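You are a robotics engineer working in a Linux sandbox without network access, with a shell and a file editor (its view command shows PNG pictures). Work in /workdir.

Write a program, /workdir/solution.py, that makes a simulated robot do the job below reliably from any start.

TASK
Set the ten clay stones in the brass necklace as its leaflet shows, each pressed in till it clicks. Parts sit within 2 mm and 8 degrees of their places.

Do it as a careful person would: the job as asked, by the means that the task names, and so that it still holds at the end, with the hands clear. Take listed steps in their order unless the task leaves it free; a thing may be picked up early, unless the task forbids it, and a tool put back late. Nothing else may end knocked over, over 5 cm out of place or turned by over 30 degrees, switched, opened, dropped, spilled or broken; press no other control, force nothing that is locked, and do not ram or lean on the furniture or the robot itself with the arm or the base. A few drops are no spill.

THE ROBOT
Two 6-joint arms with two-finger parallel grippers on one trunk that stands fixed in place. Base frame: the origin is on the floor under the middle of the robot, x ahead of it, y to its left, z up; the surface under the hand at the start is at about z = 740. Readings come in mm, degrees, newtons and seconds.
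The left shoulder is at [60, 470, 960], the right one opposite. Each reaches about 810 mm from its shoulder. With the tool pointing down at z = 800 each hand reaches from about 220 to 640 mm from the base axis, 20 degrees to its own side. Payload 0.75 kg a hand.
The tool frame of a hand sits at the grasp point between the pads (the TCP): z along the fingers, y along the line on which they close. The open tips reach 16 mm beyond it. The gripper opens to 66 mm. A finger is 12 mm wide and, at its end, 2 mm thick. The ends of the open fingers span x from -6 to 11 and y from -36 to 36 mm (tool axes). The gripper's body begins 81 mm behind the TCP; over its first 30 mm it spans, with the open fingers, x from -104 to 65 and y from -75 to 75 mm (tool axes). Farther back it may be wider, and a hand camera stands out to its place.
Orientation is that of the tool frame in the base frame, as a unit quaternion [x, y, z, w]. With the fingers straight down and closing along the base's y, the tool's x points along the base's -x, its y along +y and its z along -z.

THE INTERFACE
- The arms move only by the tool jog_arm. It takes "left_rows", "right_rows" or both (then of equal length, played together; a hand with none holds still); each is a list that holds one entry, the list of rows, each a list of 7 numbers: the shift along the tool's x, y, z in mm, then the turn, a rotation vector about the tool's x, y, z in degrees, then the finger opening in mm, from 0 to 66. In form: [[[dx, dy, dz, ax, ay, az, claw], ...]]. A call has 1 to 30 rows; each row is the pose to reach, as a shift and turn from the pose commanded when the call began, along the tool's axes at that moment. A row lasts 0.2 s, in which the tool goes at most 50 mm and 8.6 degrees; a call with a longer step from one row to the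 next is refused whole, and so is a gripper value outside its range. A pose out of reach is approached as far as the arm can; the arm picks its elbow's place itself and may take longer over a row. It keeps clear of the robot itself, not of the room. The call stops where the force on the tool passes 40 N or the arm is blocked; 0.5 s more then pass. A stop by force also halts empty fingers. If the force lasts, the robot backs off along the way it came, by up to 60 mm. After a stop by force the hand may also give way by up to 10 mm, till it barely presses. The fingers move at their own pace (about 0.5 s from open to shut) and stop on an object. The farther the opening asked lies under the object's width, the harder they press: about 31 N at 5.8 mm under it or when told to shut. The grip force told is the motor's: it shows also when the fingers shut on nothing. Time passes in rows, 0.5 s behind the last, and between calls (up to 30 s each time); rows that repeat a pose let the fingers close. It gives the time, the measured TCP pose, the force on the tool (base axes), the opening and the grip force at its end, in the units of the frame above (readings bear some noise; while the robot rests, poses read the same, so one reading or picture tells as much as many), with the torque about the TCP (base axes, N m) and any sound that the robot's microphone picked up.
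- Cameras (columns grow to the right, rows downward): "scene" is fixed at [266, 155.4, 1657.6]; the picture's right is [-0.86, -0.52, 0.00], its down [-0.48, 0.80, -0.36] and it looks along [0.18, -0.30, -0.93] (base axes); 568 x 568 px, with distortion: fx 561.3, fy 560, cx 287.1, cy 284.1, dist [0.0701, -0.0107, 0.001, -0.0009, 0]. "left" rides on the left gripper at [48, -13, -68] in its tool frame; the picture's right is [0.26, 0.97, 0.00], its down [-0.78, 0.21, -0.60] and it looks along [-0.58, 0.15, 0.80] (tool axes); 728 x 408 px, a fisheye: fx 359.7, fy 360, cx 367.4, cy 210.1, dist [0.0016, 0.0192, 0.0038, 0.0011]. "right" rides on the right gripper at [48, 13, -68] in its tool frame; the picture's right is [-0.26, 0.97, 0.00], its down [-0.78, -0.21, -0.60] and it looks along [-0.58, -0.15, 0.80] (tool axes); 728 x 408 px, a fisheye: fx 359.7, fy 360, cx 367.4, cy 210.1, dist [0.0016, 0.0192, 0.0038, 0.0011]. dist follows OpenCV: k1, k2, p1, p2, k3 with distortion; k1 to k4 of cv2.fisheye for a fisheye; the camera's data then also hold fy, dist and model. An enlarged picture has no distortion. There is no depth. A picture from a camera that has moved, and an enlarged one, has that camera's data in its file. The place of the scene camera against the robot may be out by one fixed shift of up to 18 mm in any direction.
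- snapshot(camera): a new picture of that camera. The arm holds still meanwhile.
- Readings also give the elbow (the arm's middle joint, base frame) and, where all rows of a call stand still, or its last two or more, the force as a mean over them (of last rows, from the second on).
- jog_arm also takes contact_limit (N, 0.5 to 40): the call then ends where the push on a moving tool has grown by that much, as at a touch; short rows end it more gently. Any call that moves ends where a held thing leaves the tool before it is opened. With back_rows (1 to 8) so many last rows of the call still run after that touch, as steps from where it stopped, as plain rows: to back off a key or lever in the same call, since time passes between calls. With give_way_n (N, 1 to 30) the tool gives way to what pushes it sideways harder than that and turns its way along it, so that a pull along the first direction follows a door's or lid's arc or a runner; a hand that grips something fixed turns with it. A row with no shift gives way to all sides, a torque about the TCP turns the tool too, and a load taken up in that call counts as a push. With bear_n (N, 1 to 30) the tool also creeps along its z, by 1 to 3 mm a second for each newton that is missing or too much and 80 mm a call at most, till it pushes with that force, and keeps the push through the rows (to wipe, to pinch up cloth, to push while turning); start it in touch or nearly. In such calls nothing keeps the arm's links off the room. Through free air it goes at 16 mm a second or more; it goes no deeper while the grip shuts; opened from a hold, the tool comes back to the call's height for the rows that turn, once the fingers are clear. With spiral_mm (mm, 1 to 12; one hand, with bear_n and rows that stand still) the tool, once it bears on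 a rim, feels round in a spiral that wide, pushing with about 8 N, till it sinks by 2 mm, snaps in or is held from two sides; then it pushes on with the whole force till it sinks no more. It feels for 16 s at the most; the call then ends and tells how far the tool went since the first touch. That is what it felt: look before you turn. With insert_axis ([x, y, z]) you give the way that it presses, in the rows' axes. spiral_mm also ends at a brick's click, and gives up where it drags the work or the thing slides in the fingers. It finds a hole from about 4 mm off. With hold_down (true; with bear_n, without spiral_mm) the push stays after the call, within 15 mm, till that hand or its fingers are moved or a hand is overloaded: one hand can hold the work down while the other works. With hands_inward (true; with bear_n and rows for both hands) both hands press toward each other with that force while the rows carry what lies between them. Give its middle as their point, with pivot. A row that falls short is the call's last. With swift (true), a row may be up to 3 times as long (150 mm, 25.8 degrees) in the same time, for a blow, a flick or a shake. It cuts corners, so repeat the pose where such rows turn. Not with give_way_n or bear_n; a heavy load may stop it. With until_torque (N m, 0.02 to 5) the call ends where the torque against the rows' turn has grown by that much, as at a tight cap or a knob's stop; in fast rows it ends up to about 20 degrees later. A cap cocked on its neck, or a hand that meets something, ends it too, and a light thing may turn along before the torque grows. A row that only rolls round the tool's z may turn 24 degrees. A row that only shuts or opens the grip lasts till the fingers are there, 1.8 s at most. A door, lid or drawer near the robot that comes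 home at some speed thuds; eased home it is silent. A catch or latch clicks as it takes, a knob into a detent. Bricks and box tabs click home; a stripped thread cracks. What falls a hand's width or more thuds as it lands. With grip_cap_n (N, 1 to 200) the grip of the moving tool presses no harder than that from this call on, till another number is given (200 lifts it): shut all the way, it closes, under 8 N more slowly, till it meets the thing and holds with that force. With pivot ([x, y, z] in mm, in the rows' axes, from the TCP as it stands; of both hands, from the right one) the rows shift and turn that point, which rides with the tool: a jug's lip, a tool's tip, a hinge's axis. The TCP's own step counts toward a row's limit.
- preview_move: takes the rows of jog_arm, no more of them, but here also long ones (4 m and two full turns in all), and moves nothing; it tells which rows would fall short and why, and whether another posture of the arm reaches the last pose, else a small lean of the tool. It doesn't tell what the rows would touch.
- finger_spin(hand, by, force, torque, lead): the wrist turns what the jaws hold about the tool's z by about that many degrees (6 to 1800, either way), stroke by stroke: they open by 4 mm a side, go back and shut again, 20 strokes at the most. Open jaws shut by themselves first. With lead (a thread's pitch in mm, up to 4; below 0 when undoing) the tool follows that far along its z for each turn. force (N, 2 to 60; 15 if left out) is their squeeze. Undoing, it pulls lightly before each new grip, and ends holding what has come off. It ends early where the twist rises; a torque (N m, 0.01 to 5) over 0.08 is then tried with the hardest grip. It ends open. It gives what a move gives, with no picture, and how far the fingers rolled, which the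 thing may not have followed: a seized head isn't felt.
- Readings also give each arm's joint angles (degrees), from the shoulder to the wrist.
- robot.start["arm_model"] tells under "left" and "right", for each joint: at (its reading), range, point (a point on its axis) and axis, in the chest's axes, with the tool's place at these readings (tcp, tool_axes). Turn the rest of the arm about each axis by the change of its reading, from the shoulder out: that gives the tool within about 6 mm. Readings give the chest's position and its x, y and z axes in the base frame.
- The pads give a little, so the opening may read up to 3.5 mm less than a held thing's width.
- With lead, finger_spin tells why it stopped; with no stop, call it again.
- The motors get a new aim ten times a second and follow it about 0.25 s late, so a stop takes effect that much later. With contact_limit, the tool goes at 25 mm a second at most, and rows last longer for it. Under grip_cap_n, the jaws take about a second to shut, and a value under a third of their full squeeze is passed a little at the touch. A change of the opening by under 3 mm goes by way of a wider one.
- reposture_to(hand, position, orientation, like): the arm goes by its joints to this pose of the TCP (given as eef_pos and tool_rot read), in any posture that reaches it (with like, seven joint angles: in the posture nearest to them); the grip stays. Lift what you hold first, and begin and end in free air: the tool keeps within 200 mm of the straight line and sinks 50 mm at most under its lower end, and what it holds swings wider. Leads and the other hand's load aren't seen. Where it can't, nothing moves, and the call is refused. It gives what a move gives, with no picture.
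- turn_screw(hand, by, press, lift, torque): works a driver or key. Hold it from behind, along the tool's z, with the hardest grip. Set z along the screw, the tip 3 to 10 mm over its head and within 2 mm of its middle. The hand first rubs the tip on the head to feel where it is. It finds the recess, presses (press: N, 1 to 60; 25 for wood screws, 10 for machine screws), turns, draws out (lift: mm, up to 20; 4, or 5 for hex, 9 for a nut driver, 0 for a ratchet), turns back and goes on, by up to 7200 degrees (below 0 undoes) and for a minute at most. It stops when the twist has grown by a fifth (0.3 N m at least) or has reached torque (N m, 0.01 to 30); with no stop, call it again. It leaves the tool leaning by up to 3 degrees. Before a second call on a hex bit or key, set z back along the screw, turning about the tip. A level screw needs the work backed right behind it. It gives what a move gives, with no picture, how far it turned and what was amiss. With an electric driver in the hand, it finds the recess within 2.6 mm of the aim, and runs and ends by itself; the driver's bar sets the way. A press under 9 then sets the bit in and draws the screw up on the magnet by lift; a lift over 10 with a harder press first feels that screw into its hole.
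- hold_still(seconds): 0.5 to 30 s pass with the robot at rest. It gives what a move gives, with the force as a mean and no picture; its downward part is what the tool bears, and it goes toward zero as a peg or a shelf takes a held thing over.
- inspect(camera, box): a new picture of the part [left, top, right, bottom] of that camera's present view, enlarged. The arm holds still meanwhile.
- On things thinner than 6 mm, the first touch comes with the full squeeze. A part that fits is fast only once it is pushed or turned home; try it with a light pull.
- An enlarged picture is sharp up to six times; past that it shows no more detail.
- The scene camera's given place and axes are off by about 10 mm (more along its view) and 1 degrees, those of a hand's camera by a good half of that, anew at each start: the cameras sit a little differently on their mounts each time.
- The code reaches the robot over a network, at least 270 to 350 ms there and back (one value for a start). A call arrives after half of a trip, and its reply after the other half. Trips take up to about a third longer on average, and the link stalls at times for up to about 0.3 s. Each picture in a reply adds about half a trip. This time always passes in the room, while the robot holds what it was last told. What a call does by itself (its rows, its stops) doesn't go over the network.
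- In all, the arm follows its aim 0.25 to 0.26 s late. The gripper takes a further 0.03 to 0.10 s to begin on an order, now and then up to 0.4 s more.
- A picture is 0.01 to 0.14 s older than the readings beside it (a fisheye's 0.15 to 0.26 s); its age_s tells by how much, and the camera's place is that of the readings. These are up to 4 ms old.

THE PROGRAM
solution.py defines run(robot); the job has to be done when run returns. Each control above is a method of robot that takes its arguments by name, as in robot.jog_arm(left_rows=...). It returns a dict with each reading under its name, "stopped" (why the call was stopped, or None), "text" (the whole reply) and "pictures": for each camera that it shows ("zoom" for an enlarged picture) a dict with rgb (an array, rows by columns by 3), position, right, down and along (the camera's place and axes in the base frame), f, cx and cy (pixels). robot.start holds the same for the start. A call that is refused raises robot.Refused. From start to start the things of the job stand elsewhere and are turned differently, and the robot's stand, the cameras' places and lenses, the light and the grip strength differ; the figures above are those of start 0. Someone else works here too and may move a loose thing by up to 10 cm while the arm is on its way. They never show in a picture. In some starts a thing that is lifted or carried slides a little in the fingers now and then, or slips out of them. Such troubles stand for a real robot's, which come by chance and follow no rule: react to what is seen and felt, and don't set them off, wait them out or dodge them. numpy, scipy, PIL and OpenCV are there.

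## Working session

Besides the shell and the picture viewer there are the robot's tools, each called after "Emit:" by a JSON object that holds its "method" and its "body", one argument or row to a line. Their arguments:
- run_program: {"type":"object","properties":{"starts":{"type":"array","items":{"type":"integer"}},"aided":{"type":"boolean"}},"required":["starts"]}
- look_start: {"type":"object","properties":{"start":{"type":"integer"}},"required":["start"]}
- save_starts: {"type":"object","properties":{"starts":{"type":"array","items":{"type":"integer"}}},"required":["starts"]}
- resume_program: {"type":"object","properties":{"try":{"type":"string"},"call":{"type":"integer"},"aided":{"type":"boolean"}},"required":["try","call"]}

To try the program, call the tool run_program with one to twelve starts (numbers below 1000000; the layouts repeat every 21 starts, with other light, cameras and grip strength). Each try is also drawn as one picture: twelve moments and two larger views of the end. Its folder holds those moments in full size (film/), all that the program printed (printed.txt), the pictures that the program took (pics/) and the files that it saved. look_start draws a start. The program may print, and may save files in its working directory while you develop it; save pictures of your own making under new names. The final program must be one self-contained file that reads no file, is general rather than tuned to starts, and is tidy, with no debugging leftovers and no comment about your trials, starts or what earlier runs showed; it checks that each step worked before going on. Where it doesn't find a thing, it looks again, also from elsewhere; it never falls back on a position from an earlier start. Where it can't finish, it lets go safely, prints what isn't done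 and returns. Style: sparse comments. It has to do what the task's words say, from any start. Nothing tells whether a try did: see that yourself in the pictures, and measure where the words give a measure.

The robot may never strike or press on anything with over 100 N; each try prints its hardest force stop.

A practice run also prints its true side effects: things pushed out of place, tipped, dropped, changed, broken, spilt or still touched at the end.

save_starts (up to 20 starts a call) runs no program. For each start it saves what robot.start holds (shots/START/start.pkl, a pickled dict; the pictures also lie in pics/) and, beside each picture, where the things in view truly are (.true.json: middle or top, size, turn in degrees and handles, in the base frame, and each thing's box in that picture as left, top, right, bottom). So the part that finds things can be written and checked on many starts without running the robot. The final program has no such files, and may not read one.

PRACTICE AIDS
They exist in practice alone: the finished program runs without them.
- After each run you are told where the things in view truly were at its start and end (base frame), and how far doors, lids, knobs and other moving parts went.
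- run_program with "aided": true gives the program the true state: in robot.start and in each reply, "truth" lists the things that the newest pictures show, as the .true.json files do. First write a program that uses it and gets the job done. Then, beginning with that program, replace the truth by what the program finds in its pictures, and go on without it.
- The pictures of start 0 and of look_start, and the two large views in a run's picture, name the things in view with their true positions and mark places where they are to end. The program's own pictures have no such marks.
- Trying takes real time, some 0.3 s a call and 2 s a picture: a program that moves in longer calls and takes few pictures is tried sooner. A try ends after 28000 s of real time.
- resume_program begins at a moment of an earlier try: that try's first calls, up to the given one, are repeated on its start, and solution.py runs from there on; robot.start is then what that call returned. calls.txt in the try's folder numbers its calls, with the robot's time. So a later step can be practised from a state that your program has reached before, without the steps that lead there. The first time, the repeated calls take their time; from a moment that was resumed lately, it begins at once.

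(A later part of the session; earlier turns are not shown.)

View /workdir/v/a.png

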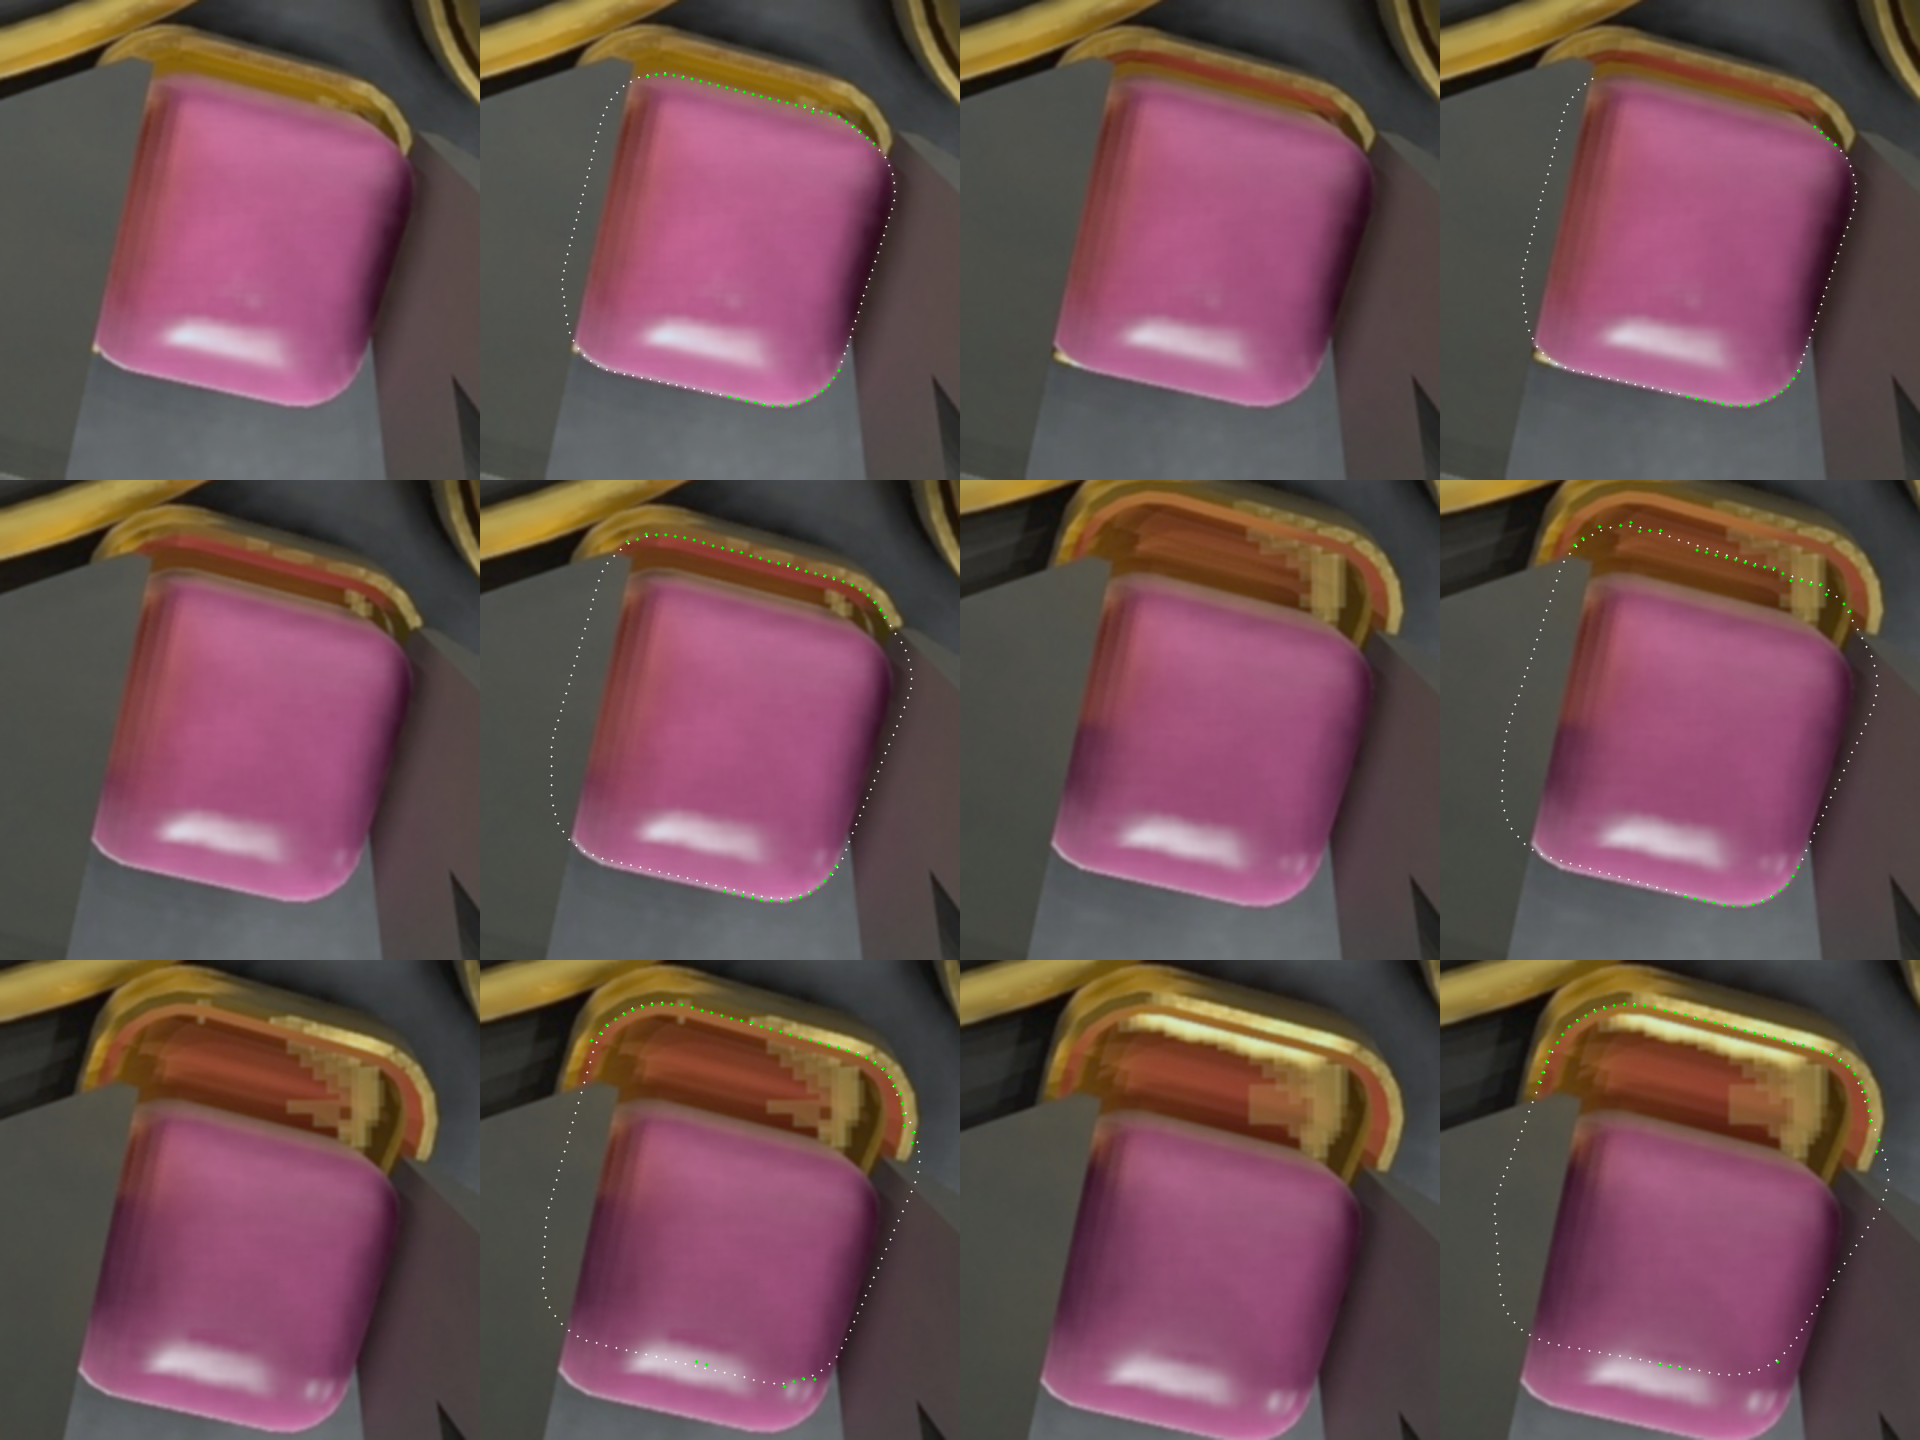

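```bash
cd /workdir && ls && wc -l parts/* && cat build.sh && cat parts/80_job*
```

```text
__pycache__
build.sh
dev
mont.py
parts
parts_v0
parts_v1
pics
runs
shots
solution.py
start0
v
   86 parts/10_geometry.py
  125 parts/20_parts.py
  324 parts/30_vision.py
  239 parts/40_arm.py
   90 parts/50_necklace.py
  111 parts/60_plan.py
  147 parts/70_bench.py
  364 parts/80_job.py
 1486 total
#!/bin/bash
# build.sh [extra files...]; with no extra files the dev lines are stripped
cd /workdir
if [ $# -eq 0 ]; then cat parts/*.py | grep -v '#dev$' > solution.py; else cat parts/*.py "$@" > solution.py; fi
(cat parts/*.py; echo 'def note(*a): pass'; echo 'def say(*a): pass') > dev/lib.py; python3 -m py_compile solution.py
RESTS = ((-88, 66), (-88, -66), (30, 0))
ATTEMPTS = 8


def clearance(room, most):
    """How far each finger stands off a stone that has so much room beside it."""
    return float(np.clip((room - 4) / 1.6, 2.5, most))


class Setter:
    """Carries one stone after the other to its setting and presses it in."""

    def __init__(self, bench):
        self.bench, self.necklace = bench, bench.necklace
        self.stone, self.hop, self.held, self.grip_width, self.clarity = None, None, None, 0.0, 0.0
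        self.heard = 0

    @property
    def arm(self):
        return self.bench.busy

    def stop(self, stone, pose, setting=None):
        return Stop(self.bench.arms, stone.kind, pose, self.bench.obstacles(stone, pose[2, 3]), setting)

    def rests(self, stone):
        """Free places on the pad, where the stone can be put down and gripped anew."""
        taken = self.bench.obstacles(stone, PAD)
        poses = [self.bench.pad @ level(x, y, 0) for x, y in RESTS]
        return [self.stop(stone, pose) for pose in poses if norm(taken - pose[:2, 3], axis=1).min() > stone.kind.radius + 2]

    def route(self, stone, index):
        """The stone's first hop toward the setting."""
        start, goal = self.stop(stone, stone.pose), self.stop(stone, self.necklace.pose @ seat(index), index)
        for yaw in stone.bad_yaws:
            start.costs += 8 * (abs(wrap(yaw_of(stone.pose) + YAWS - yaw)) < 40)[:, None]
        return plan(self.bench.arms, stone.kind, start, goal, self.rests(stone))

    def against_seat(self, stone, index):
        return inv(self.necklace.pose @ seat(index)) @ stone.pose

    def in_cup(self, stone, index):
        offset = self.against_seat(stone, index)
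        return (norm(offset[:2, 3]) < 2 and offset[2, 3] < 3.8 and tilt_of(offset) < 12
                and abs(wrap(yaw_of(offset), stone.kind.period)) < (5 if stone.kind.petal_length else 9))

    def choose(self, indices):
        """The stone and the setting to do next, among the settings of one step."""
        kind = SETTINGS[indices[0]][0]
        stones = self.bench.stones(kind, len(indices))
        if not stones:
            raise Lost(f'no {kind.name} stone was found')
        for stone in stones:
            for index in indices:
                if norm(self.against_seat(stone, index)[:2, 3]) < 2 * kind.radius:
                    return stone, index
        hops = [[self.route(stone, index) for index in indices] for stone in stones]
        costs = np.array([[hop.cost for hop in row] for row in hops])
        row, column = min(zip(*linear_sum_assignment(costs)),
                          key=lambda pair: (hops[pair[0]][pair[1]].arm is not self.arm, costs[pair]))
        return stones[row], indices[column]

    def lose(self, stone, reason):
        self.bench.forget(stone)
        raise Trouble(f'the {stone.kind.name} stone {reason}')

    def hover(self, stone, index, height):
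        """Brings the hand that suits the stone's way above it."""
        hop = self.hop = self.route(stone, index)
        say('hop', stone.kind.name, index, hop.arm.side, 'cost %.1f' % hop.cost, hop.grip, hop.pitch, hop.turn, hop.stop.setting)  #dev
        if hop.cost >= BLOCKED:
            self.lose(stone, 'is out of reach')
        self.bench.use(hop.arm).opening = 50.0
        self.arm.travel(raised(hop.grasp(stone.pose), height))

    def approach(self, stone, index):
        """Looks at the stone from close above, until the plan for it stands."""
        for _ in range(4):
            before = stone.pose
            self.hover(stone, index, 38)
            if stone not in self.bench.note_stones(self.arm.look(), stone.place, 110):
                self.lose(stone, 'is not where it was')
            room = self.stop(stone, stone.pose).room[self.hop.grip // 9]
            if (norm((stone.pose - before)[:2, 3]) < 8 and abs(wrap(yaw_of(stone.pose) - yaw_of(before))) < 12
                    and room > min(self.hop.start.room[self.hop.grip // 9] - 3, 14)):
                break
        return room

    def pick(self, stone, room):
        arm, kind, hop = self.arm, stone.kind, self.hop
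        width = kind.width(hop.grip)
        arm.opening = width + 2 * clearance(room, 9)
        arm.move(raised(hop.grasp(stone.pose), 1.5))
        covariance = spread(3, 3, 1, 0.3, 0.3, 4) if tilt_of(stone.pose) < 4 else spread(3, 3, 2, 5, 5, 5)
        height = 0.0
        for tries in range(6):
            view, was_high = arm.look(NARROW), height > 6
            behind = inv(view.camera) @ self.necklace.pose if off_pad(self.bench.pad, stone.place) < 0 else None
            fit = fit_stone(view, kind, [inv(view.camera) @ stone.pose], covariance, 3, behind)
            if not fit:
                guesses = [inv(view.camera) @ frame(shift) @ stone.pose for shift in lift(4 * compass(6), 0)]
                fit = fit_stone(view, kind, guesses, covariance, 3, behind, share=0.7)
            if not fit:
                self.lose(stone, 'is not between the fingers')
            seen = on_floor(view.camera, fit.pose, self.bench.pad, self.necklace.pose)
            goal = raised(hop.grasp(view.camera @ seen), stone.grip_lift)
            miss = unscrew(inv(goal) @ arm.pose)
            height = arm.pose[2, 3] - goal[2, 3]
            say('pick', fit.matched, round(fit.share, 2), fit.change, 'miss', miss, 'h %.1f' % height)  #dev
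            there = (-1.0 - 0.2 * tries < height < 1.0 + 0.2 * tries and abs(miss[0]) < 1.7 + 0.25 * tries
                     and abs(miss[1]) < 2.5 and abs(miss[5]) < 4.6)
            if there or was_high and height > 6:
                break
            arm.nudge(goal, (4, 0, 16), free=height < 6)
        stone.bad_yaws.append(yaw_of(stone.pose) + hop.grip)
        if not there:
            raise Trouble(f'the fingers did not get round the {kind.name} stone')
        arm.grip(0)
        say('width', arm.width, width)  #dev
        if not width - 4.5 < arm.width < width + 2:
            raise Trouble(f'the grip on the {kind.name} stone failed')
        in_hand = arm.mount @ seen
        across = apply(in_hand, lift(kind.outline, 5))[:, 1]
        self.held = inv(arm.mount) @ frame((0, -(across.min() + across.max()) / 2, 0)) @ in_hand
        self.stone, self.grip_width = stone, arm.width
        stone.bad_yaws.pop()

    def holding(self):
        return self.held is not None and self.arm.width > self.grip_width - 4

    def carry(self, spot):
        """Holds the stone above a spot, given against the necklace."""
        goal = self.necklace.pose @ raised(spot, 24) @ inv(self.arm.mount @ self.held)
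        self.arm.travel(goal, goal[2, 3])

    def see_held(self, view, afresh):
        """Measures the stone in the fingers afresh, or follows it only where it has slid."""
        kind, behind = self.stone.kind, inv(view.camera) @ self.necklace.pose
        if not self.holding():
            raise Trouble(f'the {kind.name} stone has left the fingers')
        fit = fit_stone(view, kind, [self.held], spread(0.8, 0.8, 0.6, 1, 1, 2), 1.5, behind, colour=0)
        if not fit or fit.share < (0.85 if afresh else self.clarity - 0.1):
            guesses = tipped([self.held], 12) + [self.held @ frame(shift) for shift in 2.5 * np.vstack([np.eye(3), -np.eye(3)])]
            fit = better(fit, fit_stone(view, kind, guesses, spread(2, 2, 2, 5, 5, 5), 3, behind, colour=0))
        say('held', fit and (fit.matched, round(fit.share, 2), unscrew(inv(self.held) @ fit.pose)))  #dev
        if afresh:
            self.held, self.clarity = (fit.pose, fit.share) if fit else (self.held, 0.8)
        elif fit and fit.share > self.clarity - 0.1 and norm(apply(fit.pose - self.held, kind.body), axis=1).max() > 1:
            say('SLID')  #dev
            self.held = fit.pose

    def sight(self, spot, afresh=False, free=True):
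        """The held stone's pose against a spot of the necklace. None where the necklace is not seen."""
        view = self.arm.look(MIDDLE)
        self.see_held(view, afresh)
        fit = self.necklace.measure(view, apply(self.held, self.stone.kind.body))
        if not fit:
            return None
        if free:
            self.necklace.learn(view, fit)
        offset = inv(fit.pose @ spot) @ self.held
        say('rel', unscrew(offset), 'neck', fit.matched, round(fit.share, 2), fit.change)  #dev
        return offset

    def steer(self, offset, height, free=True):
        arm = self.arm
        in_hand = arm.mount @ self.held
        arm.nudge(arm.pose @ in_hand @ inv(offset) @ frame((0, 0, height)) @ inv(in_hand), in_hand[:3, 3], free)

    def enter(self, spot):
        """Lines the held stone up over the cup and lowers it. True once it is inside the rim."""
        heard, offset = len(self.bench.clicks), self.sight(spot, afresh=True)
        for tries in range(8):
            if offset is None or offset[2, 3] < 4.2 or len(self.bench.clicks) > heard:
                break
            if offset[2, 3] < 10.5 and norm(offset[:2, 3]) < 0.65 + 0.13 * tries and norm(unscrew(offset)[3:]) < 2 + 0.3 * tries:
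                break
            self.steer(offset, np.clip(offset[2, 3], 7, 8.5), free=offset[2, 3] > 5.5)
            offset = self.sight(spot, free=offset[2, 3] > 5.5)
        for _ in range(4):
            if self.bench.clicks[heard:][-1:] == ['snap']:
                return True
            if offset is None or norm(offset[:2, 3]) > 4:
                return False
            if offset[2, 3] < (4.2 if norm(offset[:2, 3]) < 1.1 else 3.6):
                return True
            self.steer(offset, 2.3, free=False)
            offset = self.sight(spot, free=False)
        return offset is not None and offset[2, 3] < 5.5 and norm(offset[:2, 3]) < (1.5 if offset[2, 3] < 4.6 else 1.1)

    def insert(self, spot):
        self.carry(spot)
        for _ in range(2):
            if self.enter(spot):
                return
            self.arm.move(raised(self.arm.pose, 12))
            self.necklace.loosen(1, 0.7)
            if not self.necklace.found:
                self.necklace.loosen(60, 15)
                self.bench.find_necklace(((280, 0),), apply(self.held, self.stone.kind.body))
                self.carry(spot)
        self.stone.grip_lift = 1.2 - self.stone.grip_lift
        raise Trouble(f'the {self.stone.kind.name} stone did not enter its setting')

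    def release(self):
        arm, stone, hop = self.arm, self.stone, self.hop
        stone.pose, stone.jammed = arm.pose @ arm.mount @ self.held, False
        self.held = None
        arm.grip(stone.kind.width(hop.grip) + 2 * clearance(hop.stop.room[(hop.turn + hop.grip) // 9 % len(YAWS)], 7))
        arm.move(raised(arm.pose, 16))

    def set_down(self):
        """Puts the held stone on the table or the pad, where its hop ends."""
        target = self.hop.stop.pose @ level(0, 0, 0, self.hop.turn)
        self.carry(inv(self.necklace.pose) @ target)
        for tries in range(5):
            view = self.arm.look(NARROW)
            self.see_held(view, not tries and self.clarity == 0)
            offset = inv(target) @ view.camera @ self.held
            say('down', unscrew(offset))  #dev
            if offset[2, 3] < 1.5:
                break
            self.steer(offset, 0, free=False)
        self.release()
        self.stone.pose = target

    def examine(self, stone, index):
        """Looks at a stone that lies at its setting. Gives the seat's pose as this arm sees it."""
        kind = stone.kind
        self.necklace.loosen(1, 0.7)
        view = self.arm.look(MIDDLE)
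        guess = inv(view.camera) @ stone.pose
        necklace = self.necklace.measure(view, apply(guess, kind.body))
        if not necklace:
            raise Trouble('the setting was not seen')
        self.necklace.learn(view, necklace)
        turn = yaw_of(self.against_seat(stone, index))
        spot = necklace.pose @ seat(index, turn - wrap(turn, kind.period))
        mask = self.necklace.mask(view, necklace.pose, index)
        fit = fit_stone(view, kind, [spot @ frame((0, 0, z)) for z in (0.5, 2)], spread(0.5, 0.5, 1.2, 2, 2, 2), 1.5, necklace.pose, mask)
        if not fit or fit.share < 0.85:
            fit = better(fit, fit_stone(view, kind, tipped([guess], 12), spread(2, 2, 2, 5, 5, 5), 3, necklace.pose, mask))
        say('seated', fit and (fit.matched, round(fit.share, 2), unscrew(inv(spot) @ fit.pose)), 'neck', necklace.matched, round(necklace.share, 2), necklace.change)  #dev
        if not fit:
            self.lose(stone, 'is not at its setting')
        stone.pose = self.necklace.pose @ inv(necklace.pose) @ fit.pose
        if not self.in_cup(stone, index):
            raise Trouble(f'the {kind.name} stone lies askew on its setting')
        return view.camera @ spot

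    def press(self, stone, index):
        """Presses on the stone with the closed fingertips until it clicks."""
        arm, clicks = self.arm, self.bench.clicks
        top = apply(self.examine(stone, index), stone.kind.middle + (0, 0, STONE_HEIGHT))
        tip = np.array([3.65 - 4.9 * np.clip(arm.pose[2, 0] / 0.05, -1, 1), 0, 16])
        heard = len(clicks)
        arm.grip(0)
        arm.nudge(frame(top - apply(arm.pose, tip)) @ arm.pose, tip, free=False)
        for force in (8,) if clicks[self.heard:][-1:] == ['snap'] else (8, 5, 5):
            arm.lean(force, tip)
            say('press', force, arm.reply[arm.side + '_wrist_force'], apply(arm.pose, tip) - top)  #dev
            if 'snap' in clicks[heard:]:
                break
        arm.move(raised(arm.pose, 20))
        self.necklace.loosen(1, 0.7)
        if clicks[heard:][-1:] != ['snap']:
            arm.grip(44)
            self.examine(stone, index)
            if clicks[self.heard:][-1:] != ['snap'] and self.against_seat(stone, index)[2, 3] > 1.4:
                stone.jammed = True
                raise Trouble(f'the {stone.kind.name} stone did not click')
        turn = yaw_of(self.against_seat(stone, index))
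        self.necklace.filled[index] = seat(index, turn if stone.kind.petal_length else 0)
        self.bench.loose.remove(stone)
        say('SET', index, clicks[self.heard:])  #dev
        self.heard = len(clicks)

    def set_stone(self, stone, index):
        if self.in_cup(stone, index) and not stone.jammed:
            self.hover(stone, index, 18)
            return self.press(stone, index)
        for _ in range(4):
            self.clarity = 0.0
            self.pick(stone, self.approach(stone, index))
            if self.hop.stop.setting is not None:
                self.insert(level(*SETTINGS[index][1:], 0, self.hop.turn))
                self.release()
                return self.press(stone, index)
            self.set_down()
        raise Trouble(f'the {stone.kind.name} stone could not be turned for its setting')

    def clear_hand(self):
        """Puts down a stone that is still held, notes where a lost one fell, and lifts the open hand."""
        arm, stone, hop = self.arm, self.stone, self.hop
        if self.holding():
            arm.move(raised(arm.pose, 15))
            stops = [hop.start] if hop.start.pose[2, 3] < PAD - 6 else self.rests(stone) or [hop.start]
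            self.hop = hop.redirected(self.bench.arms, stops)
            return self.set_down()
        if self.held is not None:
            stone.pose, self.held = arm.pose @ arm.mount @ self.held, None
            self.bench.forget(stone)
        elif arm.opening == 0 and arm.width > 3:
            arm.grip(min(arm.width + 8, 66))
        arm.move(raised(arm.pose, 30))

    def do_step(self, kind):
        failures, troubled = 0, False
        while indices := [index for index in settings_for(kind) if index not in self.necklace.filled]:
            try:
                if troubled:
                    self.clear_hand()
                if not self.necklace.found:
                    self.arm.opening = 62.0
                    self.necklace.loosen(60, 15)
                    self.bench.find_necklace(((300, 0), (210, 40)))
                troubled = False
                self.set_stone(*self.choose(indices))
            except Trouble as trouble:
                failures, troubled = failures + 1, True
                if failures == ATTEMPTS or isinstance(trouble, Lost):
                    raise
                print(f'Trying again: {trouble}.')

    def review(self):
        """Looks the necklace over. Stones not seen in their places count as loose again. True if there are none."""
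        filled = self.necklace.filled
        doubtful = set(filled)
        self.arm.opening = 62.0
        for stand in ((270, 0), (230, 45), (230, -45)) + SPARE_STANDS:
            view, necklace = self.bench.view_necklace(*stand)
            for index in list(doubtful) if necklace else []:
                fit = fit_stone(view, SETTINGS[index][0], [necklace.pose @ filled[index]], spread(0.5, 0.5, 0.7, 1, 1, 2), 1.5,
                                necklace.pose, self.necklace.mask(view, necklace.pose, index))
                say('review', index, fit and (fit.matched, round(fit.share, 2), fit.change))  #dev
                if fit and norm(fit.change[:3]) < 2:
                    doubtful.remove(index)
            if not doubtful:
                break
        for index in doubtful:
            self.bench.loose.append(Stone(SETTINGS[index][0], self.necklace.pose @ filled.pop(index)))
        return not doubtful


def run(robot):
    bench = Bench(robot)
    setter = Setter(bench)
    try:
        bench.prepare()
        for _ in range(3):
            for kind in KINDS:
                setter.do_step(kind)
            if setter.review():
                break
    except (Trouble, robot.Refused) as trouble:
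        print(f'Stopped: {trouble}.')
    for _ in range(3):
        try:
            setter.clear_hand()
            bench.park()
            break
        except (Trouble, robot.Refused) as trouble:
            print(f'While leaving: {trouble}.')
    missing = [kind.name for index, (kind, _, _) in enumerate(SETTINGS) if index not in bench.necklace.filled]
    print('Not set: ' + ', '.join(missing) + '.' if missing else 'All ten stones are set.')
```

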